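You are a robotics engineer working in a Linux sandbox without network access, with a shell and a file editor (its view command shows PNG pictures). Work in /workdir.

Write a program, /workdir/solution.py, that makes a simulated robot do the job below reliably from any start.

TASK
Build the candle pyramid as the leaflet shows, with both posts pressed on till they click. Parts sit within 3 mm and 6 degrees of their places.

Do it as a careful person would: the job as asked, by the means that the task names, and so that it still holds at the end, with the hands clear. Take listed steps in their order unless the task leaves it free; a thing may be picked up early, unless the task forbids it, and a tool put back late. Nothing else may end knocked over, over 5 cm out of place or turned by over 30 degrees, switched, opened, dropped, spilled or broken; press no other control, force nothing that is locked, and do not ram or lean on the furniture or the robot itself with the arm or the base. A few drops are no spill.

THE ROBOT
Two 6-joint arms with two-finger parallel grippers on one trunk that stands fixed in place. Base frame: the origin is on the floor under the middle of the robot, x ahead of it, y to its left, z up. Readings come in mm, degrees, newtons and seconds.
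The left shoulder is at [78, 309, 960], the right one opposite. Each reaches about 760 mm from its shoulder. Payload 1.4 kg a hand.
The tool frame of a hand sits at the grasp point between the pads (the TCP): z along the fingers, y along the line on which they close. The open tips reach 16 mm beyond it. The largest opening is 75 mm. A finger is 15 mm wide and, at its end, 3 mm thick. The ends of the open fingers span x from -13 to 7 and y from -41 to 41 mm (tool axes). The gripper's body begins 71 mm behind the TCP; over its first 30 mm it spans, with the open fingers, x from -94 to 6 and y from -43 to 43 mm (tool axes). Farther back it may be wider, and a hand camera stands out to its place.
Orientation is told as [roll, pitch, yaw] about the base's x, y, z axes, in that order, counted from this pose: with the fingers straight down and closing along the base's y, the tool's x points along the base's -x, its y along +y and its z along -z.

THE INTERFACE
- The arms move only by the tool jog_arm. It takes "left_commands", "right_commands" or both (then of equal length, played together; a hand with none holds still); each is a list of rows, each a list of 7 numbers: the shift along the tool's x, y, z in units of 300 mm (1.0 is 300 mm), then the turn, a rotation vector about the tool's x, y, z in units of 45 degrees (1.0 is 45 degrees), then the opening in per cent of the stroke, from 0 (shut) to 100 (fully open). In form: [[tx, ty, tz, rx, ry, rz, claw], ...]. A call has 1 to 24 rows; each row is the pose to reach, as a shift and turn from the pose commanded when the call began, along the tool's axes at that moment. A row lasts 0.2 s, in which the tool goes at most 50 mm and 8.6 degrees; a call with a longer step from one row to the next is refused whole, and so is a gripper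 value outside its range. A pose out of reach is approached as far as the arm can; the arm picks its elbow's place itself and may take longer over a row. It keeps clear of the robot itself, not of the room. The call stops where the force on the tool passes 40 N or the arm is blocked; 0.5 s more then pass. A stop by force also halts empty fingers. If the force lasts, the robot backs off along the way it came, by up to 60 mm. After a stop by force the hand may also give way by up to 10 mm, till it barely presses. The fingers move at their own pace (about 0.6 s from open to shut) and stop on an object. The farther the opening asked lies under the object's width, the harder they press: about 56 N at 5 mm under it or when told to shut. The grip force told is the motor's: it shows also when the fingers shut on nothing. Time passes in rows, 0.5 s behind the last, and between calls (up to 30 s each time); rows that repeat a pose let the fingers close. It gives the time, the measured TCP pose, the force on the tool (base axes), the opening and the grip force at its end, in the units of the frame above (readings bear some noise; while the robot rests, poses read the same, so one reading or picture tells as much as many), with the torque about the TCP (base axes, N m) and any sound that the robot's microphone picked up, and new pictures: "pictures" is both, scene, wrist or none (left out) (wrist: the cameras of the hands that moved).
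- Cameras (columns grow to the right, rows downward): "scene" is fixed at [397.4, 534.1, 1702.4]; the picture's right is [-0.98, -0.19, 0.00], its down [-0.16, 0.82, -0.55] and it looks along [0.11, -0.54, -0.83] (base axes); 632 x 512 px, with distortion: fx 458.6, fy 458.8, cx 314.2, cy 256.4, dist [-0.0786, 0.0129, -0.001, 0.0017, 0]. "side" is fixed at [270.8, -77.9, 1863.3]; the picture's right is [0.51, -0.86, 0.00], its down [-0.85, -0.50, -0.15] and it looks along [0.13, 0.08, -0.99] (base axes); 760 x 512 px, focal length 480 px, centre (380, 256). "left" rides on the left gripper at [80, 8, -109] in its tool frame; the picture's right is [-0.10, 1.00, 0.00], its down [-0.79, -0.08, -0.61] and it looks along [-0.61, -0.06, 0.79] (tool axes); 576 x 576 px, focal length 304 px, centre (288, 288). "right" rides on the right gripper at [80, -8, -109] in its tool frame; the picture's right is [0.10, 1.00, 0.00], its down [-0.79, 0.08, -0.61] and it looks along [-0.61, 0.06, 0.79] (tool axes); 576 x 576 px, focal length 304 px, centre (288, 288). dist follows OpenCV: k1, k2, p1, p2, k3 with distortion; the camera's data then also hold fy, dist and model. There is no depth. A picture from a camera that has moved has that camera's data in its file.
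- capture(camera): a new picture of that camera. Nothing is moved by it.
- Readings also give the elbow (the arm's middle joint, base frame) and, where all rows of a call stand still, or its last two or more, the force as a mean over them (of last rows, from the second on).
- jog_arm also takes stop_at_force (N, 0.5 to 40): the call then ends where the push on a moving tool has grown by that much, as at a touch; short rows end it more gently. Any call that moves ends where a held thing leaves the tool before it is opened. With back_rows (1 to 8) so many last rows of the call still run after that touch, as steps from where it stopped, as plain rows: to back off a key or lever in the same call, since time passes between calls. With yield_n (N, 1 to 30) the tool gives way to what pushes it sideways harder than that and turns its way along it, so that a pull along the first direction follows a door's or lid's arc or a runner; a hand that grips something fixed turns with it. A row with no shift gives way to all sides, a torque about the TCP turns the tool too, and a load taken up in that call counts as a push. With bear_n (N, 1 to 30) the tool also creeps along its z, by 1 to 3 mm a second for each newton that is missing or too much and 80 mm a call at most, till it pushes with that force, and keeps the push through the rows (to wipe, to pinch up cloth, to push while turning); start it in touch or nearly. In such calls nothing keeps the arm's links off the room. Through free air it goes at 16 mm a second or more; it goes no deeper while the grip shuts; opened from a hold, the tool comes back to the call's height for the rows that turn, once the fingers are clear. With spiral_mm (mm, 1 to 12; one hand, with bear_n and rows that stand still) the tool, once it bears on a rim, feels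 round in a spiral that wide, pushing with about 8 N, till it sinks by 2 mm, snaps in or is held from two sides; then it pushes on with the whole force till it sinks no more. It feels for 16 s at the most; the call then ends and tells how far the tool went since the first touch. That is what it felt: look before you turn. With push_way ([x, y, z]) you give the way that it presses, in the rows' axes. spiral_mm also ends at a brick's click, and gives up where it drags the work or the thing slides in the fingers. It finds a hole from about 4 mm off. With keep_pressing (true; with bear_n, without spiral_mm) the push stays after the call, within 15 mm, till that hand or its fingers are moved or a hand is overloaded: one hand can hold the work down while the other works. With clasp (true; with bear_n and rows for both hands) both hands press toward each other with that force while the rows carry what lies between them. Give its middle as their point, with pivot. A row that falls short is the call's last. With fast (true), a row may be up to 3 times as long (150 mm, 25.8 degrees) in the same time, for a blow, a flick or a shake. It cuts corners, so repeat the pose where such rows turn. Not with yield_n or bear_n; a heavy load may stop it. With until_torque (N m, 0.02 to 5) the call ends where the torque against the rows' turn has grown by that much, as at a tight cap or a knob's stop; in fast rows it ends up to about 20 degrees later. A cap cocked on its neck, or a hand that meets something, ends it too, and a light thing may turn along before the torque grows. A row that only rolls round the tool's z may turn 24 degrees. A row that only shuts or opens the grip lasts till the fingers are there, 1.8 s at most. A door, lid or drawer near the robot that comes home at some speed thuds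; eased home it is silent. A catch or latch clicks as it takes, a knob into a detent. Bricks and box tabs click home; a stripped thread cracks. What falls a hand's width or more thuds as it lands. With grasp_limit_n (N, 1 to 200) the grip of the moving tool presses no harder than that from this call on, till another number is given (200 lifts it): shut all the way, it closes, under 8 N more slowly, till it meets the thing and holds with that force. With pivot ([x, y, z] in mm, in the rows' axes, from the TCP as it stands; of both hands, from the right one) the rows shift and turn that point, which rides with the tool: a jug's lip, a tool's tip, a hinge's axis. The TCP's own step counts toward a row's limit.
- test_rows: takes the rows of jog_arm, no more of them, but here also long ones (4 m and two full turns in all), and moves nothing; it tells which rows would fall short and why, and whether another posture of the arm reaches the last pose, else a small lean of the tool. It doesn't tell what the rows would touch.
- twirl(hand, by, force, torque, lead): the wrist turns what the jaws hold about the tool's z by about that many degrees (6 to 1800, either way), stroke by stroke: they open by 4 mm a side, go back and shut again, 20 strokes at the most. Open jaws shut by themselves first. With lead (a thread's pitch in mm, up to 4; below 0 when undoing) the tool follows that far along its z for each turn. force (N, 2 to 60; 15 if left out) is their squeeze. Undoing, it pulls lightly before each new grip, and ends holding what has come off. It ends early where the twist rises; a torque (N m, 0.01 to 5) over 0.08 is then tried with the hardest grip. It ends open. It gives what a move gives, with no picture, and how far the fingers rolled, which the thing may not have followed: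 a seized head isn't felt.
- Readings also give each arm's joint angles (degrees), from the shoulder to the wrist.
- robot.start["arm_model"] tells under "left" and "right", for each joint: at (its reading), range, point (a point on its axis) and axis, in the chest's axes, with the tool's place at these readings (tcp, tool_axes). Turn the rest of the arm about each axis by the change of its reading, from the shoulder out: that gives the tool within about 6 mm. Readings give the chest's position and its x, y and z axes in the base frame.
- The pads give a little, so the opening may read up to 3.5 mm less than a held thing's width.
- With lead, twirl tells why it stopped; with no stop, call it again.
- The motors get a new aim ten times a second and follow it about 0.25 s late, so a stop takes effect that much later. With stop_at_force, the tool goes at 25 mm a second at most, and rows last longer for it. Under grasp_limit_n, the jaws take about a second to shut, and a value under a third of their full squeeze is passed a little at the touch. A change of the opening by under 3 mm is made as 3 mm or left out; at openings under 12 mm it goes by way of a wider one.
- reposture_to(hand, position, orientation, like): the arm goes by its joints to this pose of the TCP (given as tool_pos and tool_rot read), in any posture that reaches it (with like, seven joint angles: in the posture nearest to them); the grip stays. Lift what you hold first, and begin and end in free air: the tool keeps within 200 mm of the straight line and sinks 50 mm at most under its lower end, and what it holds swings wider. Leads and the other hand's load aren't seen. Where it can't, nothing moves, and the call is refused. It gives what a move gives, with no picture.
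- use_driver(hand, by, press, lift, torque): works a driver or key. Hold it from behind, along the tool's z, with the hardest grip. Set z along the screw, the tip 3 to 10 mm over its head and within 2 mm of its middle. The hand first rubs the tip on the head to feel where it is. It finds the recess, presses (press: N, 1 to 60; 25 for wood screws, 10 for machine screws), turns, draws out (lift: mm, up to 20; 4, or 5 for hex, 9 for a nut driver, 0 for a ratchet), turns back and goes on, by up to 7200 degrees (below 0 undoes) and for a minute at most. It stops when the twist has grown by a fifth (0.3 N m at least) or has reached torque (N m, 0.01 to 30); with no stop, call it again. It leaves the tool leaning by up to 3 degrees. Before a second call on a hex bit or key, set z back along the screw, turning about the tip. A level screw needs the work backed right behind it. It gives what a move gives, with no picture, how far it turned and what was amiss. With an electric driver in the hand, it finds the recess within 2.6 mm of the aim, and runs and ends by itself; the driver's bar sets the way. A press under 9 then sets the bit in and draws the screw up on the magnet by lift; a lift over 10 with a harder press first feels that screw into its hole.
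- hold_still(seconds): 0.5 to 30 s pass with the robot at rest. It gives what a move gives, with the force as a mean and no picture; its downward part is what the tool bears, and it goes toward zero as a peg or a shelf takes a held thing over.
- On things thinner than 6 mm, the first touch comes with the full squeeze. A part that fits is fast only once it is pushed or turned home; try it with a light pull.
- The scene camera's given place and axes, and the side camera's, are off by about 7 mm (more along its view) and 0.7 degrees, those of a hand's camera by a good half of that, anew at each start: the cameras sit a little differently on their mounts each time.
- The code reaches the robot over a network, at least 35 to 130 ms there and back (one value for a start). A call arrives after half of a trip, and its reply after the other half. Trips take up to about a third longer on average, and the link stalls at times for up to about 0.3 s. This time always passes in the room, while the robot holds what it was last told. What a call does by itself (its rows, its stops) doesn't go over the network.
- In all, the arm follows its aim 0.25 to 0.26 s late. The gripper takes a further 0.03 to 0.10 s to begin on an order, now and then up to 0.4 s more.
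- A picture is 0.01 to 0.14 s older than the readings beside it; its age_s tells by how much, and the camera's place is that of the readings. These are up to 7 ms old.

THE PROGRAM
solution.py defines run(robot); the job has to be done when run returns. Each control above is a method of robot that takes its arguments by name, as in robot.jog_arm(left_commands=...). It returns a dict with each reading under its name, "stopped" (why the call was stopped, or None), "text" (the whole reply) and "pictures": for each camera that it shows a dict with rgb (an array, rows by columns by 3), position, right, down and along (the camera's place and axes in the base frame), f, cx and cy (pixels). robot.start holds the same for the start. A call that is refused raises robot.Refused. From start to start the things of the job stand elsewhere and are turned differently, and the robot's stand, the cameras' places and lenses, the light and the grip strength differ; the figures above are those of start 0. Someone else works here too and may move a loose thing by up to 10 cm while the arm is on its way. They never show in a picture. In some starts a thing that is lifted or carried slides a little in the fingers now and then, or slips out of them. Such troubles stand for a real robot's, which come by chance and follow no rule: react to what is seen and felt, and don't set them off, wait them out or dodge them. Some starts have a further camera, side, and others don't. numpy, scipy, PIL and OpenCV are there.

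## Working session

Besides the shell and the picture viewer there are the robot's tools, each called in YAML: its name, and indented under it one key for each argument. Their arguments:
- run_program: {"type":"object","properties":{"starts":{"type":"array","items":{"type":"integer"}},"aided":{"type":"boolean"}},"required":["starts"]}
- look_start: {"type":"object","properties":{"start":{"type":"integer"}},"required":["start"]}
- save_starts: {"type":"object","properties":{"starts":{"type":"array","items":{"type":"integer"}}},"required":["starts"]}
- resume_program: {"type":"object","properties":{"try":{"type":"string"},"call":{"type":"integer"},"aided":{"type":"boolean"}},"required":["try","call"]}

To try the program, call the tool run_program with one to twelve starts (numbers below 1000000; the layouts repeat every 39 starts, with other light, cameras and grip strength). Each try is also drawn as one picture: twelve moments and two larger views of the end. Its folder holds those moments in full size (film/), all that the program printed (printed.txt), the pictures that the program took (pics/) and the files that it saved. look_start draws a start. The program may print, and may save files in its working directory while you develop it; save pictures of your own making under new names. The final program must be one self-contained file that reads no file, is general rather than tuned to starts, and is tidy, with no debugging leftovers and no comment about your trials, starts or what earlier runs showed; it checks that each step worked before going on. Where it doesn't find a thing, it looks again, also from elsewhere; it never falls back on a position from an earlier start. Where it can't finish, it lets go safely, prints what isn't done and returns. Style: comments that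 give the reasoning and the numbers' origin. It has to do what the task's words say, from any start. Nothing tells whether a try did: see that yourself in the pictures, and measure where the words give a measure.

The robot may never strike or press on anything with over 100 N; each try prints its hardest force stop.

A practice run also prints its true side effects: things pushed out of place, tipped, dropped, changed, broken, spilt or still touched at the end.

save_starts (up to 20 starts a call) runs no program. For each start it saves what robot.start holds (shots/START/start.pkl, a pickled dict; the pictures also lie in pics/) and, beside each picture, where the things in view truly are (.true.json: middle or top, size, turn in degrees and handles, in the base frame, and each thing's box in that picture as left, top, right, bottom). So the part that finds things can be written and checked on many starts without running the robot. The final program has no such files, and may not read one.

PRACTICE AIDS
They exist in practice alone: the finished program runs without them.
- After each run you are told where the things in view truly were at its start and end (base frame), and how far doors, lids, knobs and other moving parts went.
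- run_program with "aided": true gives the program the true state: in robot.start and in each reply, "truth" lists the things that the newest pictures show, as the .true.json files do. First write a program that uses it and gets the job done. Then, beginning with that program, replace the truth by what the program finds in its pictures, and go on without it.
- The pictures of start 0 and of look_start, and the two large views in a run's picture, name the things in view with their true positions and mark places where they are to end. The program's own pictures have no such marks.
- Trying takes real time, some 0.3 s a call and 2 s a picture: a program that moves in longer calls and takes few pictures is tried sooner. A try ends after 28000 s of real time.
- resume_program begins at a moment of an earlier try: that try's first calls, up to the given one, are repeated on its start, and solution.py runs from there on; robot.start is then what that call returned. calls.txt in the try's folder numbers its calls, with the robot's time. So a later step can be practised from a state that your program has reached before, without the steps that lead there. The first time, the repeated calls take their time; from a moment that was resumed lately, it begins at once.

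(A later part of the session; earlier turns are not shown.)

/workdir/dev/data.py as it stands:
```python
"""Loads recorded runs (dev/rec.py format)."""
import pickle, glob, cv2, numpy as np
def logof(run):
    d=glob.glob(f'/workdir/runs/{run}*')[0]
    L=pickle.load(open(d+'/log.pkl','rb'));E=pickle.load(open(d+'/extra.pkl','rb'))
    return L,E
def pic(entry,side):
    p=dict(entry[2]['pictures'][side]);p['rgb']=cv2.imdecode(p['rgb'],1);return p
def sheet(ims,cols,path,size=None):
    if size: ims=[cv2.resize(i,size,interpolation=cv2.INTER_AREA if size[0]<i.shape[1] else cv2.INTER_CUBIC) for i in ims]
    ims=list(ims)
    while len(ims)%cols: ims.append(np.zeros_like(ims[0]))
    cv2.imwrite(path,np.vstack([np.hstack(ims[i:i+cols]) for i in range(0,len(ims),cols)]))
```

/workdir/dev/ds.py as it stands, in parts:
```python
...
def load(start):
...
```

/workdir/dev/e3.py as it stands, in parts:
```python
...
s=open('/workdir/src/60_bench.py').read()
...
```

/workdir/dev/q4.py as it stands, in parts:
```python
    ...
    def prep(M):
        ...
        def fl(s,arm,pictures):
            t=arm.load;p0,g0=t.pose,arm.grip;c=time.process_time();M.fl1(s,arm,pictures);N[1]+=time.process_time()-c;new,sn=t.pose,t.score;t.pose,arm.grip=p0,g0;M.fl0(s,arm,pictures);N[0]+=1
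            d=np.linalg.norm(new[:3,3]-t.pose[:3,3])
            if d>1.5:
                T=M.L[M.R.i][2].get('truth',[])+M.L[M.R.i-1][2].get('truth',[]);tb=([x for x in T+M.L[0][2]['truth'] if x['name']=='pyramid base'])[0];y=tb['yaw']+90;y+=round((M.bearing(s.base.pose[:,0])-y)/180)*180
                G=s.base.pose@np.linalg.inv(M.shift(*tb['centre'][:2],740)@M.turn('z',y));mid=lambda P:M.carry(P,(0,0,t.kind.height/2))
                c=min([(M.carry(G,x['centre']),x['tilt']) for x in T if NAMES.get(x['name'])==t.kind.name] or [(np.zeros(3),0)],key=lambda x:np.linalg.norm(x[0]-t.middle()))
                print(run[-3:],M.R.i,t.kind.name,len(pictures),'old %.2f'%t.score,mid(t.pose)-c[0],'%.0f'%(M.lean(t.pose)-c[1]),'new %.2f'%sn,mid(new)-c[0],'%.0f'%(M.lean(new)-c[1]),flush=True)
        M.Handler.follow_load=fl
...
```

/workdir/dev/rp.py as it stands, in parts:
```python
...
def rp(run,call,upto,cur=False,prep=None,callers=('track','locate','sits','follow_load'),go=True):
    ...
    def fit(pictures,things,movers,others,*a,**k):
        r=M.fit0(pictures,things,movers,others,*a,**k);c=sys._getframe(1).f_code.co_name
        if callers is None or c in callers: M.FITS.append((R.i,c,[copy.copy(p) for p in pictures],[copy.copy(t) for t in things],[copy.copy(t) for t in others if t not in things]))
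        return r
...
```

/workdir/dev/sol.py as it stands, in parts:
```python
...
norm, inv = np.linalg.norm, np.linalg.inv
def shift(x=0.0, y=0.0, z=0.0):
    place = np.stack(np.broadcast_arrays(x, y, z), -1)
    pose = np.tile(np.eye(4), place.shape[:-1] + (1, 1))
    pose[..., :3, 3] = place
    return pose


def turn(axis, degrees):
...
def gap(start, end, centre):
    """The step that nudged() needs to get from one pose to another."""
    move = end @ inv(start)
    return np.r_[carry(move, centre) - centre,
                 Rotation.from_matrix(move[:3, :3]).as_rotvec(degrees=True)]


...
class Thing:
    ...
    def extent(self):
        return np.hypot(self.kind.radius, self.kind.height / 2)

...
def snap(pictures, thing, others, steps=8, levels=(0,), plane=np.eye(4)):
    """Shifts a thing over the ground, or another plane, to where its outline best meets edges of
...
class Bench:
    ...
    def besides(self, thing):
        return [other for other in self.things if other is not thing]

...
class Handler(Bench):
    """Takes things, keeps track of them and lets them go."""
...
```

View /workdir/v/x.png

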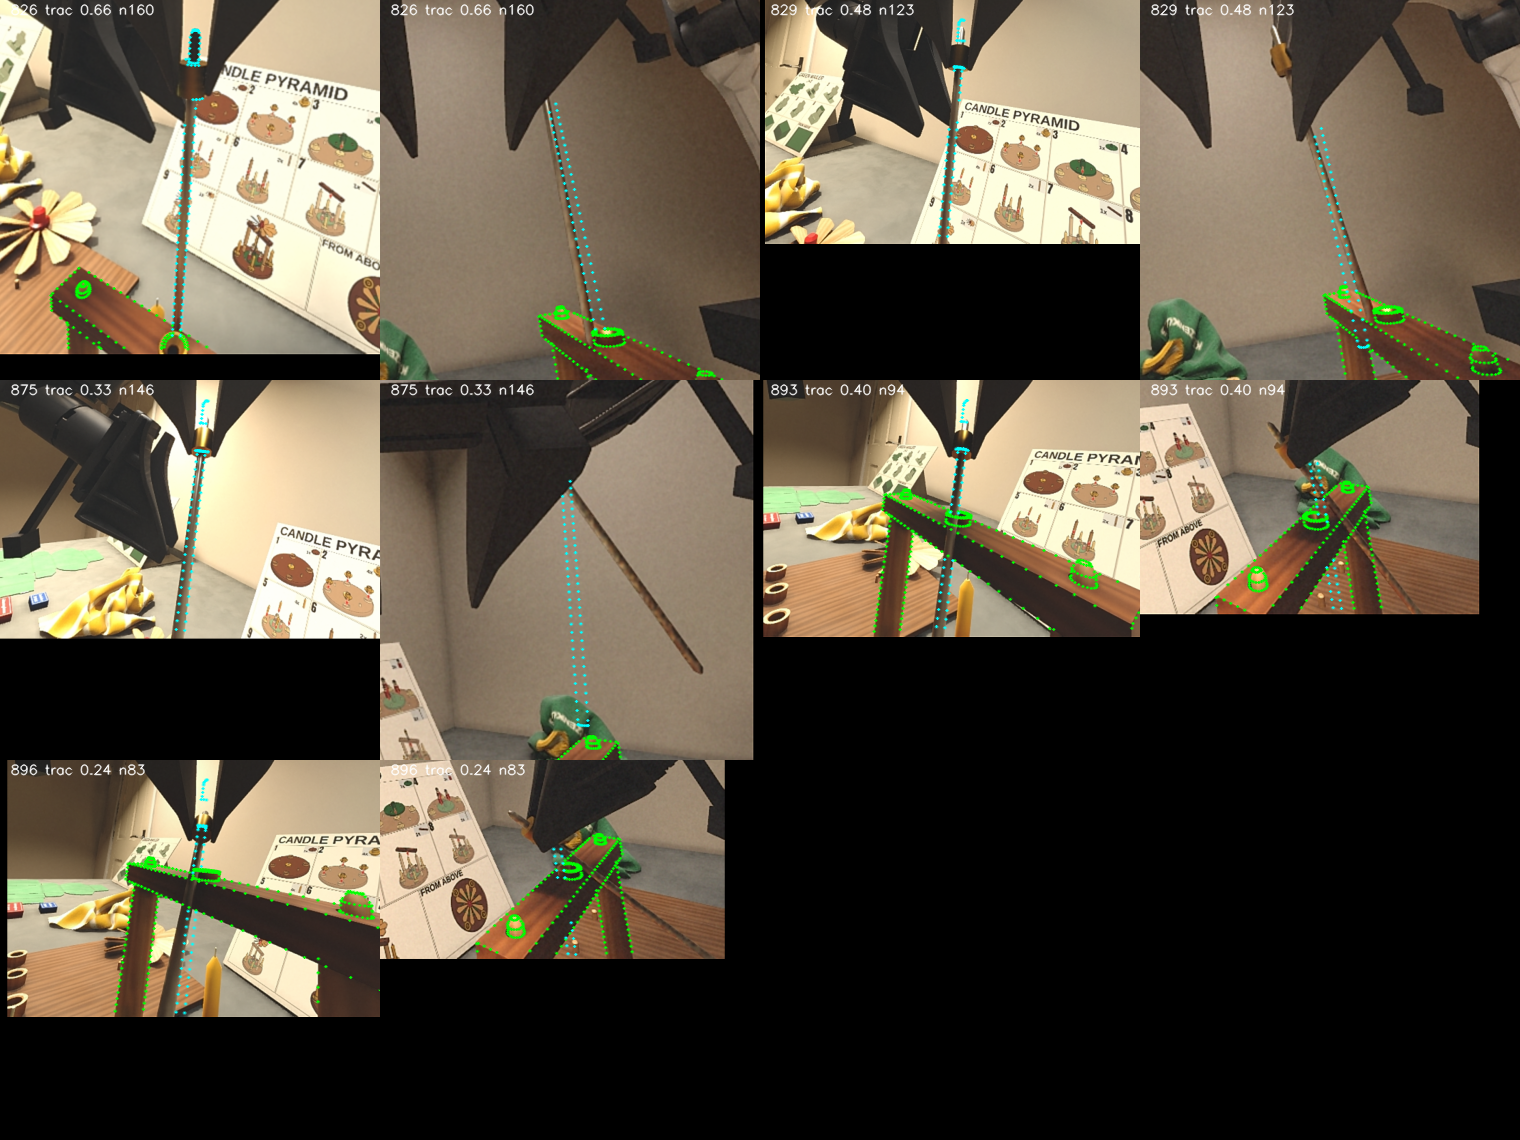

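```bash
cd /workdir/dev; cat > r19.py <<'E'
from rp import *
from data import sheet
import inspect,textwrap,sol
np.set_printoptions(precision=2,suppress=True,linewidth=200)
S={}
def prep(M):
    f0=M.Handler.follow_load
    def fl(s,arm,pictures):
        S[M.R.i]=(arm.tool.copy(),arm.load.pose.copy(),[copy.copy(p) for p in pictures],[copy.copy(t) for t in s.besides(arm.load)],arm.load.kind)
        f0(s,arm,pictures)
    M.Handler.follow_load=fl
M=rp('036_start238',791,897,prep=prep,callers=())
for i in (811,826,875,893):
    tool,pose,pics,others,kind=S[i];pads=tool@M.shift(z=8);start=M.inv(pads)@pose
    out=[]
    for sw in np.linspace(-60,60,1+2*int(M.Thing(kind,pose).extent()/2)):
        t=M.Thing(kind,pads@M.turn('y',sw)@start);v=M.snap(pics,t,others,16,plane=pads@M.turn('x',90))
        g=M.gap(start,M.inv(pads)@t.pose,np.zeros(3))
        M.fit(pics,[t],[([t],pads,(2.5,.5,2.5,1,5,1))],others,(4,3,2,1.5,1,1))
        out.append((v,sw,g[:3],t.score,t.seen,M.gap(start,M.inv(pads)@t.pose,np.zeros(3))))
    print(i,len(out))
    for o in sorted(out,key=lambda o:-o[0])[:6]: print('  v %.2f sw %.1f'%o[:2],o[2],'%.2f n%d'%o[3:5],o[5])
    print('  --')
    for o in sorted(out,key=lambda o:-o[3])[:4]: print('  v %.2f sw %.1f'%o[:2],o[2],'%.2f n%d'%o[3:5],o[5])
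E
python r19.py
```

```text
811 91
  v 0.74 sw -2.7 [-1.98  0.    2.96] 0.78 n152 [-3.41 -0.23  2.44  0.36 -1.25 -0.17]
  v 0.71 sw -1.3 [-2.94  0.    5.89] 0.78 n152 [-3.57 -0.21  2.64  0.38 -1.15 -0.17]
  v 0.69 sw -4.0 [-0.  0. -0.] 0.64 n162 [-0.2  -0.44 -0.25  0.27 -3.22 -0.12]
  v 0.69 sw 0.0 [-2.92 -0.    9.74] 0.71 n153 [-3.28 -0.2   4.06  0.39 -0.83 -0.17]
  v 0.66 sw -5.3 [-0. -0. -1.] 0.63 n162 [ 0.09 -0.46 -0.63  0.26 -3.35 -0.12]
  v 0.66 sw 1.3 [-3.87 -0.   12.57] 0.57 n153 [-4.42 -0.07  8.52  0.37  0.78 -0.29]
  --
  v 0.74 sw -2.7 [-1.98  0.    2.96] 0.78 n152 [-3.41 -0.23  2.44  0.36 -1.25 -0.17]
  v 0.71 sw -1.3 [-2.94  0.    5.89] 0.78 n152 [-3.57 -0.21  2.64  0.38 -1.15 -0.17]
  v 0.69 sw 0.0 [-2.92 -0.    9.74] 0.71 n153 [-3.28 -0.2   4.06  0.39 -0.83 -0.17]
  v 0.69 sw -4.0 [-0.  0. -0.] 0.64 n162 [-0.2  -0.44 -0.25  0.27 -3.22 -0.12]
826 91
  v 0.76 sw 0.0 [-0.97 -0.    4.86] 0.76 n171 [-2.34  0.18  3.43 -0.3  -0.63  0.16]
  v 0.75 sw 1.3 [-1.93  0.    7.72] 0.76 n171 [-2.43  0.2   3.54 -0.31 -0.55  0.14]
  v 0.74 sw -1.3 [-0.98  0.    1.96] 0.73 n175 [-1.96  0.13  2.71 -0.31 -1.05  0.2 ]
  v 0.74 sw -2.7 [ 0. -0.  0.] 0.70 n176 [ 0.08 -0.01 -0.25 -0.33 -2.55  0.27]
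  v 0.71 sw 2.7 [-1.92  0.    9.58] 0.76 n169 [-2.47  0.2   3.6  -0.31 -0.52  0.12]
  v 0.69 sw -4.0 [ 0.99 -0.   -5.96] 0.64 n177 [ 1.92 -0.15 -2.55 -0.38 -3.51  0.27]
  --
  v 0.76 sw 0.0 [-0.97 -0.    4.86] 0.76 n171 [-2.34  0.18  3.43 -0.3  -0.63  0.16]
  v 0.75 sw 1.3 [-1.93  0.    7.72] 0.76 n171 [-2.43  0.2   3.54 -0.31 -0.55  0.14]
  v 0.71 sw 2.7 [-1.92  0.    9.58] 0.76 n169 [-2.47  0.2   3.6  -0.31 -0.52  0.12]
  v 0.74 sw -1.3 [-0.98  0.    1.96] 0.73 n175 [-1.96  0.13  2.71 -0.31 -1.05  0.2 ]
875 91
  v 0.59 sw 29.3 [ 2.95 -0.    9.44] 0.78 n141 [-2.    0.72 14.12 -0.08 31.52  0.26]
  v 0.57 sw 28.0 [ 2.99 -0.    5.99] 0.47 n137 [ 2.22  0.25  6.11 -0.06 28.23  0.44]
  v 0.56 sw 26.7 [3.04 0.   3.04] 0.47 n136 [ 2.61  0.19  5.21 -0.05 27.59  0.47]
  v 0.54 sw 25.3 [ 2.46 -0.    2.46] 0.46 n136 [ 2.69  0.18  5.01 -0.07 27.41  0.48]
  v 0.52 sw 24.0 [2.5  0.   1.25] 0.49 n134 [ 2.95  0.13  4.26 -0.12 26.55  0.54]
  v 0.51 sw 30.7 [2.91 0.   5.23] 0.55 n139 [ 2.25  0.3   7.68  0.02 31.59  0.25]
  --
  v 0.59 sw 29.3 [ 2.95 -0.    9.44] 0.78 n141 [-2.    0.72 14.12 -0.08 31.52  0.26]
  v 0.51 sw 30.7 [2.91 0.   5.23] 0.55 n139 [ 2.25  0.3   7.68  0.02 31.59  0.25]
  v 0.50 sw 32.0 [ 3.44 -0.    6.88] 0.55 n139 [ 2.23  0.31  7.72  0.   31.61  0.24]
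  v 0.34 sw 36.0 [3.29 0.   8.77] 0.55 n139 [ 2.19  0.34  7.81 -0.02 31.66  0.22]
893 91
  v 0.56 sw 28.0 [ 5.4 -0.   8.4] 0.52 n125 [ 5.76  0.13  9.04  0.36 28.67 -1.01]
  v 0.56 sw 26.7 [ 4.86 -0.    9.12] 0.52 n116 [ 4.68  0.21 10.61  0.36 28.08 -0.93]
  v 0.55 sw 29.3 [ 5.33 -0.    9.47] 0.69 n119 [ 3.65  0.35 13.57  0.42 31.57 -1.15]
  v 0.54 sw 5.3 [ 2.22 -0.   -5.92] 0.31 n120 [ 5.3  -0.31 -6.5  -0.3   3.59 -0.15]
  v 0.54 sw 25.3 [ 4.93 -0.    7.39] 0.47 n118 [ 5.34  0.09  8.37  0.33 25.99 -0.82]
  v 0.54 sw 16.0 [ 4.04 -0.    4.04] 0.41 n117 [ 3.9  -0.1   5.38  0.04 18.09 -0.24]
  --
  v 0.55 sw 29.3 [ 5.33 -0.    9.47] 0.69 n119 [ 3.65  0.35 13.57  0.42 31.57 -1.15]
  v 0.48 sw 32.0 [ 5.19 -0.    9.22] 0.53 n126 [ 6.01  0.12 10.35  0.35 32.72 -1.2 ]
  v 0.50 sw 30.7 [ 5.26 -0.    9.34] 0.52 n126 [ 5.98  0.12 10.42  0.38 32.75 -1.2 ]
  v 0.56 sw 26.7 [ 4.86 -0.    9.12] 0.52 n116 [ 4.68  0.21 10.61  0.36 28.08 -0.93]
```

```bash
cd /workdir/dev; sed -i "s/,flush=True)$/,flush=True,file=sys.stderr)/" q4.py; (python q4.py spindle 036_start238 036_start244 036_start249 035_start169 035_start180 > /tmp/q4a.txt 2>&1 &) ; python q4.py cup,singer,candle,bar,fan,turntable,post 036_start238 > /tmp/q4b.txt 2>&1; cat /tmp/q4a.txt /tmp/q4b.txt
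```

```text
238 811 spindle 2 old 0.58 [-5.8 -2.9  0.9] -2 new 0.78 [-0.3  0.2  1.1] 0
238 815 spindle 2 old 0.58 [-6.2 -2.9  0.9] -1 new 0.76 [-0.4  0.3  0.5] -0
238 818 spindle 2 old 0.61 [-5.4 -2.2  0. ] -2 new 0.76 [ 0.   0.7 -1. ] -0
238 826 spindle 2 old 0.65 [-5.9 -2.  -0.7] 1 new 0.76 [-0.9  0.5 -1.8] 0
238 829 spindle 2 old 0.47 [-3.4  0.9 -4.6] -12 new 0.75 [-0.9  2.3 -4.6] -1
238 875 spindle 2 old 0.33 [13.6 18.1 -7.1] -22 new 0.78 [-1.3  0.1 -0.1] -0
238 879 spindle 2 old 0.33 [ 12.2  17.9 -10.8] -33 new 0.64 [-3.3 -0.3 -2.2] -1
238 882 spindle 2 old 0.35 [11.2 15.4 -7.8] -34 new 0.63 [-3.  -0.7 -1.5] -1
238 890 spindle 2 old 0.38 [13.1 15.  -8.6] -34 new 0.50 [-3.3 -3.3 -3.2] -4
238 896 spindle 2 old 0.25 [ 25.8  27.6 -17.6] -49 new 0.65 [-1.2 -1.3 -1.5] -1
238 945 spindle 2 old 0.29 [ 17.    1.9 -11.2] -41 new 0.48 [-2.8 -1.1 -1.8] -1
238 952 spindle 2 old 0.30 [27.9  0.5 -8.9] -26 new 0.31 [26.9  0.4 -9.1] -28
238 968 spindle 2 old 0.28 [ 24.6   0.4 -15.1] -54 new 0.37 [53.   1.9 -2.7] -21
238 982 spindle 2 old 0.25 [ 49.3   0.9 -30. ] -63 new 0.38 [ 14.7   1.6 -23.2] -42
238 1029 spindle 2 old 0.11 [  1.5  47.  -36.6] -61 new 0.08 [  2.  51. -32.] -57
036_start238 [23, 20.528701108000003]
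244 750 spindle 2 old 0.56 [-1.1 -1.  -1.2] 0 new 0.66 [-3.  -2.3  0.8] 2
244 754 spindle 2 old 0.61 [-2.3 -0.2 -0.9] 0 new 0.68 [-3.2 -0.7  0.3] 2
036_start244 [6, 5.866599438000009]
036_start249 [6, 5.307262492000007]
169 832 spindle 2 old 0.68 [ 1.7  1.  -0.7] 1 new 0.70 [ 0.3 -0.5 -0.9] 1
035_start169 [6, 5.703426128999986]
035_start180 [6, 5.846645356000003]
036_start238 [69, 7.863034519999994]
```

```bash
cd /workdir; cat src/70_plan.py src/60_bench.py
```

```text
# --------------------------------------------------------------------------------------------
# Planning: which arm holds a thing how, and where it is put down on the way
# --------------------------------------------------------------------------------------------

# Per kind: the height of the grip on the axis, how far toward the fingertips that point lies, the
# thickness there, and a cost for the less secure grips.
GRIPS = {CUP: [(22, 10, 19.2, 0), (24.5, 10.5, 19.2, 0.3), (12, 8, 34, 1), (12, 11, 34, 1.5),
               (4, 11, 20.6, 2)],
         TURNTABLE: [(29, 7, 17.6, 0)],
         SINGER: [(20, 8, 18.2, 0), (25, 9, 17.8, 0.3), (23, 12, 18, 0.6), (10, 11, 18.6, 1.5)],
         CANDLE: [(50, 7, 14, 0), (52, 12, 14, 1)],
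         POST: [(130, 4, 19.8, 0), (105, 4, 19.8, 0.4), (130, 11, 19.8, 1)],
         BAR: [(8, 10, 24, 0), (10, 10, 24, 0.2), (12, 10, 24, 0.5)],
         SPINDLE: [(160, 10, 13.6, 0), (160, 12, 13.6, 0.6)],
         FAN: [(28, 9, 17.2, 0), (30.5, 10, 17.2, 0.3)]}
GAP = 6  # the least room between an open finger and the thing
HOVER = 20  # between the fingertips and a thing's top, or a thing and its seat, at the first look
EXTRA_MOVE = 5  # the cost of putting a thing down and taking it anew


class Holds:
    """The ways to hold a kind. A hold fixes the tool to the thing, but for a spin about the thing's
    axis, which is chosen anew at each place. pads is the point of the tool that meets the thing."""

    def __init__(self, kind):
        def hold(height, beyond, width, cost, pitch, yaw=0, roll=0, offset=0, aside=0):
            pads = shift(aside, 0, beyond)
            tool = (shift(0, offset, height) @ turn("z", yaw) @ turn("y", -pitch) @ turn("z", roll)
                    @ FINGERS_DOWN @ inv(pads))
            hand = np.concatenate(hand_spheres(width + 4))
            room = (Thing(kind, np.eye(4)).distance(carry(tool, hand[:, :3])) - hand[:, 3]).min()
            return [(tool, pads[:3, 3], width, cost)] * bool(room > 0.7 or aside)
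        pitches = range(-148, 149, 4) if len(kind.rests) > 1 else range(-40, 61, 4)
        holds = [hold(*grip, pitch) for grip in GRIPS[kind] for pitch in pitches]
        if kind is BAR:
            # Across its width, at some offset along it. Far from the arms that is out of reach; then
            # the fingertips' lower corners pinch its bush, which can be done from any side.
            holds = [hold(*grip, cost + (offset / 60) ** 2, pitch, 90, offset=offset)
                     for *grip, cost in GRIPS[kind] for pitch in pitches for offset in range(-60, 61, 20)]
            holds += [hold(16, 14.5, 14.6, 2.5, pitch, yaw, aside=4)
                      for yaw in range(0, 180, 12) for pitch in range(24, 53, 4)]
        if kind in (CUP, SINGER):  # by their ends, to get them out of a corner
            holds += [hold(kind.height / 2, 10, np.ptp(carry(turn("y", pitch), kind.skin)[:, 0]), 3, pitch, roll=roll)
                      for pitch in (range(54, 115, 12) if kind is CUP else [90]) for roll in (-90, 90)]
        self.tools, self.pads, self.widths, self.costs = map(np.array, zip(*chain(*holds)))
        self.spins = turn("z", np.arange(0, 360, 180 if kind is BAR else 12))

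    def nearest(self, grip, width):
        """The hold that is most like the way in which a thing has come to sit in the hand."""
        unlike = norm((inv(self.tools) - grip)[:, :3, 2:] * (60, 1), axis=(1, 2))
        return (unlike + abs(self.widths - width)).argmin()


HOLDS = {kind: Holds(kind) for kind in GRIPS}


def levelled(pose):
    """A round thing's pose, spun about its axis so that its y axis is level."""
    return shift(*pose[:3, 3]) @ turn("z", bearing(pose[:, 2])) @ turn("y", lean(pose))


def rise_over(thing, pose, tools):
    """How far above its grip the hand waits, so that the fingertips are over the thing's top."""
    top = carry(pose, thing.kind.skin)[:, 2].max()
    return np.maximum(top - tools[..., 2, 3], 5) + 12 + HOVER


def raised(tools, rise):
    """Tool poses lifted by rise. Near the slab they also back away, along the gap of the fingers."""
    way = np.cross(tools[..., :3, 1], (0, 0, 1))
    away = way[..., 0] * np.clip(SLAB_FRONT + 60 - tools[..., 0, 3], 0, 45)
    return shift(away * way[..., 0], away * way[..., 1], rise) @ tools


def pose_costs(bench, arm, thing, tools, rises, widths):
    """How awkward it is to come down to tool poses: 0 is ideal, and 5 is worth a detour."""
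    q, allowed = arm.angles(tools)
    high, reached = arm.angles(raised(tools, rises))
    # Near its joints' limits, and with the elbow nearly straight, an arm is hard to steer.
    slack = np.min([q - LOWEST, HIGHEST - q, high - LOWEST, HIGHEST - high], 0) / (8, 8, 25, 8, 20, 12)
    costs = 2 * (np.maximum(1 - slack, 0) ** 2).sum(1) + ((q[:, 4] - 90) / 70) ** 2 + (q[:, 5] / 130) ** 2
    costs += ((lean(tools @ FINGERS_DOWN) - 10) / 40) ** 2
    for failed in bench.failed:  # after a failure, rather try from another side
        costs += 2.5 * np.exp(-(norm((tools - failed) * (2, 2, 2, 1 / 30), axis=(1, 2)) ** 2))
    costs[~(allowed & reached)] = np.inf
    for postures in (q, high, (q + high) / 2):
        for width in np.unique(widths):
            pick = np.isfinite(costs) & (widths == width)
            if pick.any():
                things, ground = bench.clearance(arm, postures[pick], width, thing)
                costs[pick] += 3 * np.maximum(1 - things / 14, 0) ** 2 + np.maximum(1 - ground / 4, 0) ** 2
                # In a tight spot the fingers can open 3 mm less, and a tip may brush the ground.
                costs[pick] += np.where((things < -1.5) | (ground < -3), np.inf, 15 * (things < 2.5))
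    return costs


def efforts(bench, arm, thing, pose, depth=None, only=slice(None)):
    """Per hold, the cost of having it on a thing at a pose, and the tool pose that goes with it.
    depth is how far the thing is to be lowered into a seat; None means that it is to be taken."""
    holds = HOLDS[thing.kind]
    tools = (pose if thing.kind.period else levelled(pose)) @ holds.spins @ holds.tools[only, None]
    costs = np.full(tools.shape[:2], np.inf)
    tried = (tools[..., 2, 2] < -0.17) & ~behind_slab(
        pose[:3, 3], (shift(z=17) @ tools @ arm.mount)[..., :3, 3], 12)
    if tried.any():
        widths = np.broadcast_to(holds.widths[only, None], costs.shape)[tried] + 2 * GAP
        rises = np.maximum(rise_over(thing, pose, tools[tried]), (depth or 0) + HOVER)
        costs[tried] = pose_costs(bench, arm, thing, tools[tried], rises, widths)
    if thing.kind is POST and depth:  # a long lever folds the soft wrist before the post clicks
        costs += (norm((tools - arm.links(arm.angles(tools)[0])[1])[..., :2, 3], axis=2) / 150) ** 4
    best = np.arange(len(costs)), costs.argmin(1)
    return costs[best], tools[best]


def stops(bench, thing, tilt, count):
    """Poses in which a thing could be put down in one of its rests, at so many places: on bare,
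    flat ground, well spread, and best where there is much room and both arms reach."""
    places = GROUND[::4, ::4][bench.room[::4, ::4] > (thing.extent() if tilt else thing.kind.radius) + 12]
    places[:, 2] = bench.floor[cell(places)]
    room = np.min([other.distance(places + (0, 0, height)) for other in bench.besides(thing)
                   for height in (5, 20)] + [places[:, 0] - SLAB_FRONT - 40], 0) - thing.kind.radius
    merits = np.minimum(room, 60) - norm(abs(places[:, :2]) - (350, 200), axis=1) / 8
    for _ in range(count):
        if (room > 15).any():
            place = places[np.where(room > 15, merits, -np.inf).argmax()]
            room[norm(places - place, axis=1) < 60] = 0
            for yaw in range(0, 360, 45) if tilt else range(0, 180, 30) if thing.kind is BAR else [0]:
                pose = turn("z", yaw) @ turn("y", tilt)
                middle = carry(pose, (0, 0, thing.kind.height / 2))
                yield shift(*place + (-middle[0], -middle[1], thing.kind.rise(tilt))) @ pose


def plan(bench, things, goal, depth):
    """The first move of the cheapest way to get one of some like things to a goal pose, as (thing,
    arm, hold, stop). stop is None if the move ends at the goal; stops are tried if that is poor."""
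    def both(thing, pose, depth):
        return np.array([efforts(bench, arm, thing, pose, depth)[0] for arm in bench.arms]
                        ) + HOLDS[thing.kind].costs / 2
    kind, end = things[0].kind, both(things[0], goal, depth)
    # A thing that is still in a hand goes on from there.
    starts = [(arm.load, np.where(np.outer([each is arm for each in bench.arms],
                                           np.arange(end.shape[1]) == arm.hold), 0, np.inf))
              for arm in bench.arms if arm.load]
    thing, start = min(starts or [(thing, both(thing, thing.pose, None)) for thing in things],
                       key=lambda pair: (pair[1] + np.minimum(end, 7)).min()
                       - 20 * (lean(pair[0].pose) > 15))  # lying things first: they need more room
    # The spindle can't stand without its holder. The longer the search, the less is asked.
    further = chain(stops(bench, thing, 0, 30 * (kind is not SPINDLE)),
                    *[stops(bench, thing, tilt, 10) for tilt in kind.rests[1:]])
    poses, tables, totals = [None], [end], (start + end)[None]
    while np.isfinite(start.min() + end.min()) and totals.min() > 8 + len(poses) / 5:
        batch = list(islice(further, 8))
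        if not batch:
            break
        poses += batch
        tables += [both(thing, pose, 0) for pose in batch]
        onward = np.r_[0, np.full(len(poses) - 1, np.inf)]
        for _ in range(3):
            arriving = (tables + onward[:, None, None]).min(0)
            onward[1:] = EXTRA_MOVE + (tables + arriving).min((1, 2))[1:]
        totals = start + tables + onward[:, None, None]
    trace("plan", thing.kind.name, thing.middle(), lean(thing.pose), totals.min())
    if not np.isfinite(totals.min()):
        raise Hitch(f"no arm can bring a {kind.name} to its place")
    stop, side, hold = np.unravel_index(totals.argmin(), totals.shape)
    return thing, bench.arms[side], hold, poses[stop]


# --------------------------------------------------------------------------------------------
# The bench: what stands where, and how the arms get about
# --------------------------------------------------------------------------------------------

# Large things come first, as they hide the small ones.
PARTS = {TURNTABLE: 1, FAN: 1, POST: 2, SPINDLE: 1, CANDLE: 4, BAR: 1, SINGER: 3, CUP: 4}
# Hand poses (x, y, yaw, tilt) from which the left camera covers its half of the table.
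SURVEY = [(250, 370, 55, 0), (350, 390, 15, 10), (450, 370, 5, 25), (450, 190, -15, 25),
          (360, 170, -15, 10), (260, 170, -72, 0), (235, 170, -12, 0), (240, 350, -65, 0),
          (260, 330, 0, 0)]
SURVEY_HEIGHTS = (985, 1030, 1085)  # at the first, the tips pass 35 mm over the spindle
PARKED = np.array([-20.0, -22, 112, 62, 90, 0])
WALL = 615  # the bench stands in a corner; its wall is about 650 mm to the right of the base
MARGIN = 22  # kept in fast moves, which stray by up to about 10 mm


def cell(points):
    """Index into maps of the GROUND grid."""
    index = np.round((points[..., :2] - GROUND[0, 0, :2]) / 3).astype(int)
    return tuple(np.moveaxis(np.clip(index, 0, np.subtract(GROUND.shape[:2], 1)), -1, 0))


def spheres(arm, q, width, loaded=True):
    """All of an arm's spheres and the points of its load, as centres and radii."""
    groups = arm_spheres(arm, q, width)
    if arm.load and loaded:
        skin = arm.load.kind.skin
        groups.append((carry(arm.links(q)[2] @ arm.grip, skin), np.zeros(len(skin))))
    return np.concatenate([c for c, _ in groups], -2), np.concatenate([r for _, r in groups])


def apart(first, second):
    """The distance between the arms, less a berth of 15 mm. Each is given as (arm, angles,
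    opening), the first with a stack of angles."""
    def whole(arm, q, width):
        centres, radii = spheres(arm, q, width)
        elbow = arm.links(q)[0][..., None, :3, 3]
        upper = elbow + ((60, 300 * arm.sign, 960) - elbow) * [[0.2], [0.4], [0.6]]
        return np.concatenate([centres, upper], -2), np.r_[radii, 42, 42, 42]
    (centres, radii), (others, sizes) = whole(*first), whole(*second)
    pairs = cdist(centres.reshape(-1, 3), others) - sizes
    return (pairs.min(1).reshape(centres.shape[:2]) - radii).min(1) - 15


class Bench:
    def __init__(self, robot):
        self.robot, self.arms = robot, [Arm(robot, side) for side in ("left", "right")]
        self.arms[0].partner, self.arms[1].partner = self.arms[::-1]
        self.things, self.base = [], None
        self.floor, self.room = np.full(GROUND.shape[:2], TRAY), np.zeros(GROUND.shape[:2])
        self.unknown = TRAY + SPINDLE.height - 5  # how high things not yet found may reach
        self.wall, self.back = -510, np.inf  # the room's limits to the right and ahead
        self.tours, self.vacated = 0, []  # the places from which things have gone
        self.handled = None  # the part that is being worked on
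        self.aimed, self.failed = np.eye(4), []  # tool poses: the last tried, and those that failed

    def built(self):
        return [self.base] + [thing for thing in self.things if thing.host]

    def loose(self, kind):
        return [thing for thing in self.things if thing.kind is kind and not thing.host]

    def missing(self, kind):
        return PARTS[kind] - sum(thing.kind is kind for thing in self.things)

    def besides(self, thing):
        return [other for other in self.things if other is not thing]

    def look(self, arm):
        raw = self.robot.capture(camera=arm.side)["pictures"][arm.side]
        arm.note_pose(camera_pose(raw) @ inv(arm.given_mount))
        if arm.load:
            arm.load.pose = arm.tool @ arm.grip
        return Picture(arm, raw, self.arms)

    def clearance(self, arm, q, width, handled=None):
        """For a stack of postures, the distances from things and from the ground; the robot's own
        parts count as things. In planning for a thing to be handled, that thing, any load and the
        other arm, which can make way, are left out."""
        centres, radii = spheres(arm, q, width, not handled)
        x, y, z = np.moveaxis(centres, -1, 0)
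        # The robot guards the slab by its own readings, and by the aim, which leads by up to 9 mm.
        read = carry(links(arm.sign, q)[2] @ inv(arm.links(q)[2]), centres)
        slab = np.minimum(slab_distance(centres) - 4, slab_distance(read) - 9)
        shoulders = np.maximum(np.hypot(x - 60, abs(y) - 300) - 60, z - 1020)
        room = np.minimum((np.minimum(np.minimum(slab, shoulders), y - self.wall) - radii).min(1), 30)
        for thing in set(self.things) - {handled, arm.load}:
            reach = thing.extent() + room[:, None] + radii
            near = cdist([thing.middle()], centres.reshape(-1, 3)).reshape(reach.shape) < reach
            if near.any():
                postures, parts = near.nonzero()
                np.minimum.at(room, postures, thing.distance(centres[near]) - radii[parts])
        if not handled:
            other = arm.partner
            room = np.minimum(room, apart((arm, q, width), (other, other.q, other.width)))
        return room, (z - radii - np.maximum(self.floor[cell(centres)], self.unknown)).min(1)

    def free(self, arm, q):
        """The room that an arm as it is, with its load, would have in a stack of postures."""
        return np.minimum(*self.clearance(arm, q, arm.width))

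    def route(self, arm, goal):
        """The shortest chain of joint-space lines to a posture that keeps the margin, or as much
        of it as its ends allow. Lines are only checked once a shortest chain uses them."""
        ends = np.array([arm.q, goal])
        tools, rooms = arm.links(ends)[2], np.array(self.clearance(arm, ends, arm.width))[:, None]
        if rooms[0, 0, 1] < -5:
            raise Hitch(f"the {arm.side} arm's goal is blocked")
        lifted, allowed = arm.angles(shift(z=np.array([[15, 35, 60, 100, 150, 210]]).T) @ tools)
        bent = (ends[:, None] + list(product((-14, 0, 14), (-45, -28, -14, -5), (-20, 0, 20, 40),
                                             (-30, 0, 30), [0], [0]))).reshape(-1, 6)
        vias = np.r_[lifted[allowed], bent[((bent > LOWEST) & (bent < HIGHEST)).all(1)]]

        def clear(q):
            # The room has to grow with the distance from an end, and fast among unknown things.
            away = cdist(arm.links(q)[2][:, :3, 3], tools[:, :3, 3])
            least = rooms - 1.5 + 0.12 * away
            least[1] += np.clip(-rooms[1], 0, 0.5 * away)
            return (self.clearance(arm, q, arm.width) > np.minimum(least.min(2), MARGIN)).all(0)
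        nodes = np.r_[ends, vias[clear(vias)]]
        places = arm.links(nodes)[2][:, :3, 3]
        lengths = cdist(places, places) + 2 * cdist(nodes, nodes)
        costs, checked = lengths + 80, set()
        for _ in range(600):
            before, path = dijkstra(costs, indices=0, return_predecessors=True)[1], [1]
            while path[0] > 0:
                path.insert(0, before[path[0]])
            if path[0] < 0:
                break
            for i, j in sorted(set(zip(path, path[1:])) - checked):
                if not clear(np.linspace(nodes[i], nodes[j], 3 + int(lengths[i, j] / 14))).all():
                    costs[i, j] = costs[j, i] = np.inf
                    break
                checked.add((i, j))
            else:
                return nodes[path[1:]]
        raise Hitch(f"the {arm.side} arm finds no clear way")

    def travel(self, arm, goal, rest=3):
        *vias, goal = self.route(arm, goal)
        for q in vias:
            arm.follow([q], 36)
        arm.follow([goal], 36, rest)

    def park(self, arm):
        if abs(arm.q - PARKED).max() > 5:
            self.travel(arm, PARKED, rest=0)

    def viewpoints(self, arm, target, ranges):
        """Free postures in which the camera has a target in the part of its picture that the
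        fingers leave open."""
        yaw, tilt, far, above, aside = np.transpose(list(product(
            np.arange(-130, 71, 12) * arm.sign, range(-8, 73, 10), ranges, (14, 27), (-18, 0, 18))))
        tools = hand_pose((0, 0, 0), yaw, tilt)
        eyes = tools @ arm.mount @ turn("x", above) @ turn("y", aside)
        tools[:, :3, 3] = target - eyes[:, :3, 2] * far[:, None] - eyes[:, :3, 3]
        q, allowed = arm.angles(tools)
        allowed &= ~behind_slab(target, (tools @ arm.mount)[:, :3, 3], 25)
        # Behind the kit stands the leaflet, which leans back by 30 degrees.
        allowed &= (carry(tools, [(0, 0, 0), (-94, 0, -85)]) @ (1, 0, -0.58) < self.back - 0.58 * TABLE).all(1)
        return q[allowed][self.free(arm, q[allowed]) > MARGIN + 3]

    def best_view(self, arm, points, ranges, beside=None, spare=None):
        """Goes to where the camera sees most of some points, from close by and across the sight
        line from an earlier camera. spare is a posture that the other arm is going to take."""
        target, other = points.mean(0), arm.partner
        q = self.viewpoints(arm, target, ranges)
        if spare is not None:
            q = q[apart((arm, q, arm.width), (other, spare, STROKE)) > MARGIN]
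        eyes = (arm.links(q)[2] @ arm.mount)[:, :3, 3]
        starts, ends = np.tile(points, (len(q), 1)), np.repeat(eyes, len(points), 0)
        hidden = np.any([thing.hides(starts, ends) for thing in self.things], 0)
        ways = (ends - starts) / norm(ends - starts, axis=1, keepdims=True)
        for centres, radii in arm_spheres(other, other.q, other.width):
            along = np.maximum(ways @ centres.T - (ways * starts).sum(1, keepdims=True), 0)
            hidden |= (cdist(starts, centres) ** 2 - along ** 2 < (1.25 * radii + 2) ** 2).any(1)
        ranges = norm(eyes - target, axis=1)
        merits = (1.05 - hidden.reshape(len(q), len(points)).mean(1)) / ranges
        if beside is not None:
            merits *= 0.1 + norm(np.cross(eyes - target, beside - target), axis=1) / ranges / norm(beside - target)
        q = q[np.argsort(-merits * (1 - norm(q - arm.q, axis=1) / 1500))]
        for _ in range(8):
            if len(q):
                with suppress(Hitch):
                    return self.travel(arm, q[0])
                q = q[norm(q - q[0], axis=1) > 30]
        raise Hitch(f"the {arm.side} camera finds no viewpoint")

    def inspect(self, place):
        """Close pictures of a place from two sides, as far as the nearer arm gets there."""
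        arm, pictures = self.arms[int(place[1] < 0)], []
        self.park(arm.partner)
        with suppress(Hitch):
            for _ in range(2):
                self.best_view(arm, place + circle(22, 8), (200, 250, 310, 380),
                               pictures[0].pose[:3, 3] if pictures else None)
                pictures.append(self.look(arm))
        return pictures

    def tour(self):
        """Pictures of the whole table, from higher up if the hand holds something long. Each
        further tour looks from somewhat other poses."""
        pictures, veer = [], (0, 18, -18)[self.tours % 3]
        self.tours += 1
        for arm in self.arms:
            self.park(arm.partner)
            for x, y, yaw, tilt in SURVEY:
                q, allowed = arm.angles(hand_pose((x, (y - veer) * arm.sign, SURVEY_HEIGHTS),
                                                  (yaw + veer) * arm.sign, tilt))
                with suppress(Hitch):
                    for posture in q[allowed & (self.free(arm, q) > MARGIN)][:1]:
                        self.travel(arm, posture)
                        pictures.append(self.look(arm))
        return pictures

    def sight(self, pictures, sightings):
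        """Adds the base's pose in each picture that shows it well, and calibrates by them all.
        Returns the arm of each sighting that agrees with the outcome."""
        for picture in pictures:
            picture.refresh()
            if self.base and not picture.shows(self.base.middle() + circle(70, 8)).any():
                continue
            seen = sight_base(picture, self.base.pose if self.things else None)
            if seen.score > 0.5:
                self.base = self.base or Thing(BASE, shift(*seen.pose[:2, 3], TABLE)
                                               @ turn("z", bearing(seen.pose[:, 0])))
                flipped = seen.pose[:3, 0] @ self.base.pose[:3, 0] < 0
                sightings[picture] = inv(picture.pose) @ seen.pose @ turn("z", 180 * flipped)
        if not sightings:
            raise Hitch("the pyramid's base is not to be seen")
        misfits = calibrate(self.arms, sightings.items(), self.base)
        trace("sight", len(misfits), misfits, self.base.pose[:3, 3])
        self.things = [self.base]
        return [picture.arm for picture, misfit in zip(sightings, misfits) if misfit < 2]

    def survey(self):
        """Calibrates both arms on the base, then finds the parts and the trays."""
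        self.things, self.base = [], None
        pictures, sightings = self.tour(), {}
        for arm in self.arms:
            find_mount(arm, [each for each in pictures if each.arm is arm])
        self.sight(pictures, sightings)
        self.wall = self.base.pose[1, 3] - WALL
        for arm in self.arms[::-1]:
            self.park(arm.partner)
            # Postures that differ as much as can be tell the joints' errors apart.
            choice = self.viewpoints(arm, self.base.middle(), (300, 350, 410))
            chosen = [choice[np.argmin(norm(choice - choice.mean(0), axis=1))]]
            while len(chosen) < 6:
                scale = np.array([2, 2, 2, 1, 1, 0.6])
                chosen.append(choice[cdist(choice * scale, chosen * scale).min(1).argmax()])
            while chosen:
                with suppress(Hitch):
                    self.travel(arm, chosen.pop(cdist([arm.q], chosen).argmin()))
                    pictures.append(self.look(arm))
        for _ in range(2):
            agreeing = self.sight([each for each in pictures if each not in sightings], sightings)
        if min(map(agreeing.count, self.arms)) < 5 or len(agreeing) < 0.8 * len(sightings):
            raise Hitch("the views of the base do not agree")
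        for picture in pictures:
            picture.refresh()
        for arm in self.arms:
            balance_colours(arm, pictures, self.base)
        self.find_parts(pictures, 0.09)
        self.map_floor(pictures)
        self.back = max(thing.middle()[0] + thing.kind.radius for thing in self.things)

    def find_parts(self, pictures, doubt, mercy=0):
        for kind in PARTS:
            if self.missing(kind):
                self.unknown = TRAY + max(each.height for each in PARTS if self.missing(each))
                self.find(pictures, kind, doubt, kind.passing - mercy)
        self.unknown = 0

    def find(self, pictures, kind, doubt, passing):
        """Adds the best matches for those things of a kind that are not accounted for. A match
        that lies, or that passes by less than doubt, is looked at from close by first."""
        def vacant(point):
            return all(thing.distance(point[None])[0] > 1 for thing in self.things)

        def accept(match):
            trace("found", kind.name, match.middle(), lean(match.pose), match.score)
            self.things.append(match)
            if kind in HOLDERS and lean(match.pose) < 10:
                self.things.append(Thing(HOLDERS[kind], shift(*match.pose[:2, 3], TRAY)))
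        ground, matches = GROUND.copy(), []
        ground[norm(GROUND - self.base.middle(), axis=2) < BASE.radius, 2] += 22  # the base's top
        for place in candidates(pictures, kind, ground, self.missing(kind) + 12):
            if self.missing(kind) and vacant(place + (0, 0, np.mean(kind.marks))):
                match = recognise(pictures, kind, place, self.things)
                if match.score > passing + 2 * doubt and lean(match.pose) < 10 and vacant(match.middle()):
                    accept(match)
                elif match.score > 0.15:
                    matches.append(match)
        doubtful = [match for match in matches if match.score < passing + doubt or lean(match.pose) > 10]
        looks = self.missing(kind) + 3
        while self.missing(kind) and matches:
            match = max(matches, key=lambda thing: thing.score)
            matches.remove(match)
            if not vacant(match.middle()):
                continue
            if match in doubtful and looks:
                looks -= 1
                mark = carry(match.pose, (0, 0, np.mean(kind.marks)))
                pictures += self.inspect(mark)
                place = np.r_[mark[:2], ground[cell(mark)][2]]
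                matches.append(recognise(pictures, kind, place, self.things, match.pose))
            elif match.score > passing:
                accept(match)

    def map_floor(self, pictures):
        """Tells trays from table by colour; hidden ground is taken to be like the nearest seen."""
        shares = []
        for colour, height in (("grey", TABLE), ("wood", TRAY)):
            ayes, views = votes(pictures, GROUND.reshape(-1, 3) + (0, 0, height - GROUND_LEVEL), colour, self.things)
            shares.append(cv2.GaussianBlur((ayes / (views + 0.3)).reshape(GROUND.shape[:2]), (0, 0), 0.8))
        table, tray = shares[0] > 0.55, cv2.morphologyEx(
            np.uint8(shares[1] > 0.45), cv2.MORPH_OPEN, np.ones((4, 4))) > 0
        hidden = cv2.dilate(np.uint8(views.reshape(table.shape) < 1), np.ones((5, 5))) > 0
        strange = cv2.morphologyEx(np.uint8(~(table | tray | hidden)), cv2.MORPH_OPEN, np.ones((5, 5))) > 0
        tray = tray[tuple(distance_transform_edt(~(table | tray), return_indices=True)[1])]
        self.floor = np.where(cv2.dilate(np.uint8(tray), np.ones((2, 2))), TRAY, TABLE)
        # The room's floor may look like the table, so only the ground among the things is trusted.
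        rims = np.concatenate([thing.middle() + circle(thing.kind.radius + 25, 16) for thing in self.things])
        among = cv2.fillConvexPoly(np.zeros(tray.shape, np.uint8),
                                   cv2.convexHull(np.int32(cell(rims)[::-1]).T), 1) > 0
        # How far the ground around each place is flat and bare.
        self.room = 3 * sum(distance_transform_edt(among & ~strange & level) for level in (tray, ~tray))
```

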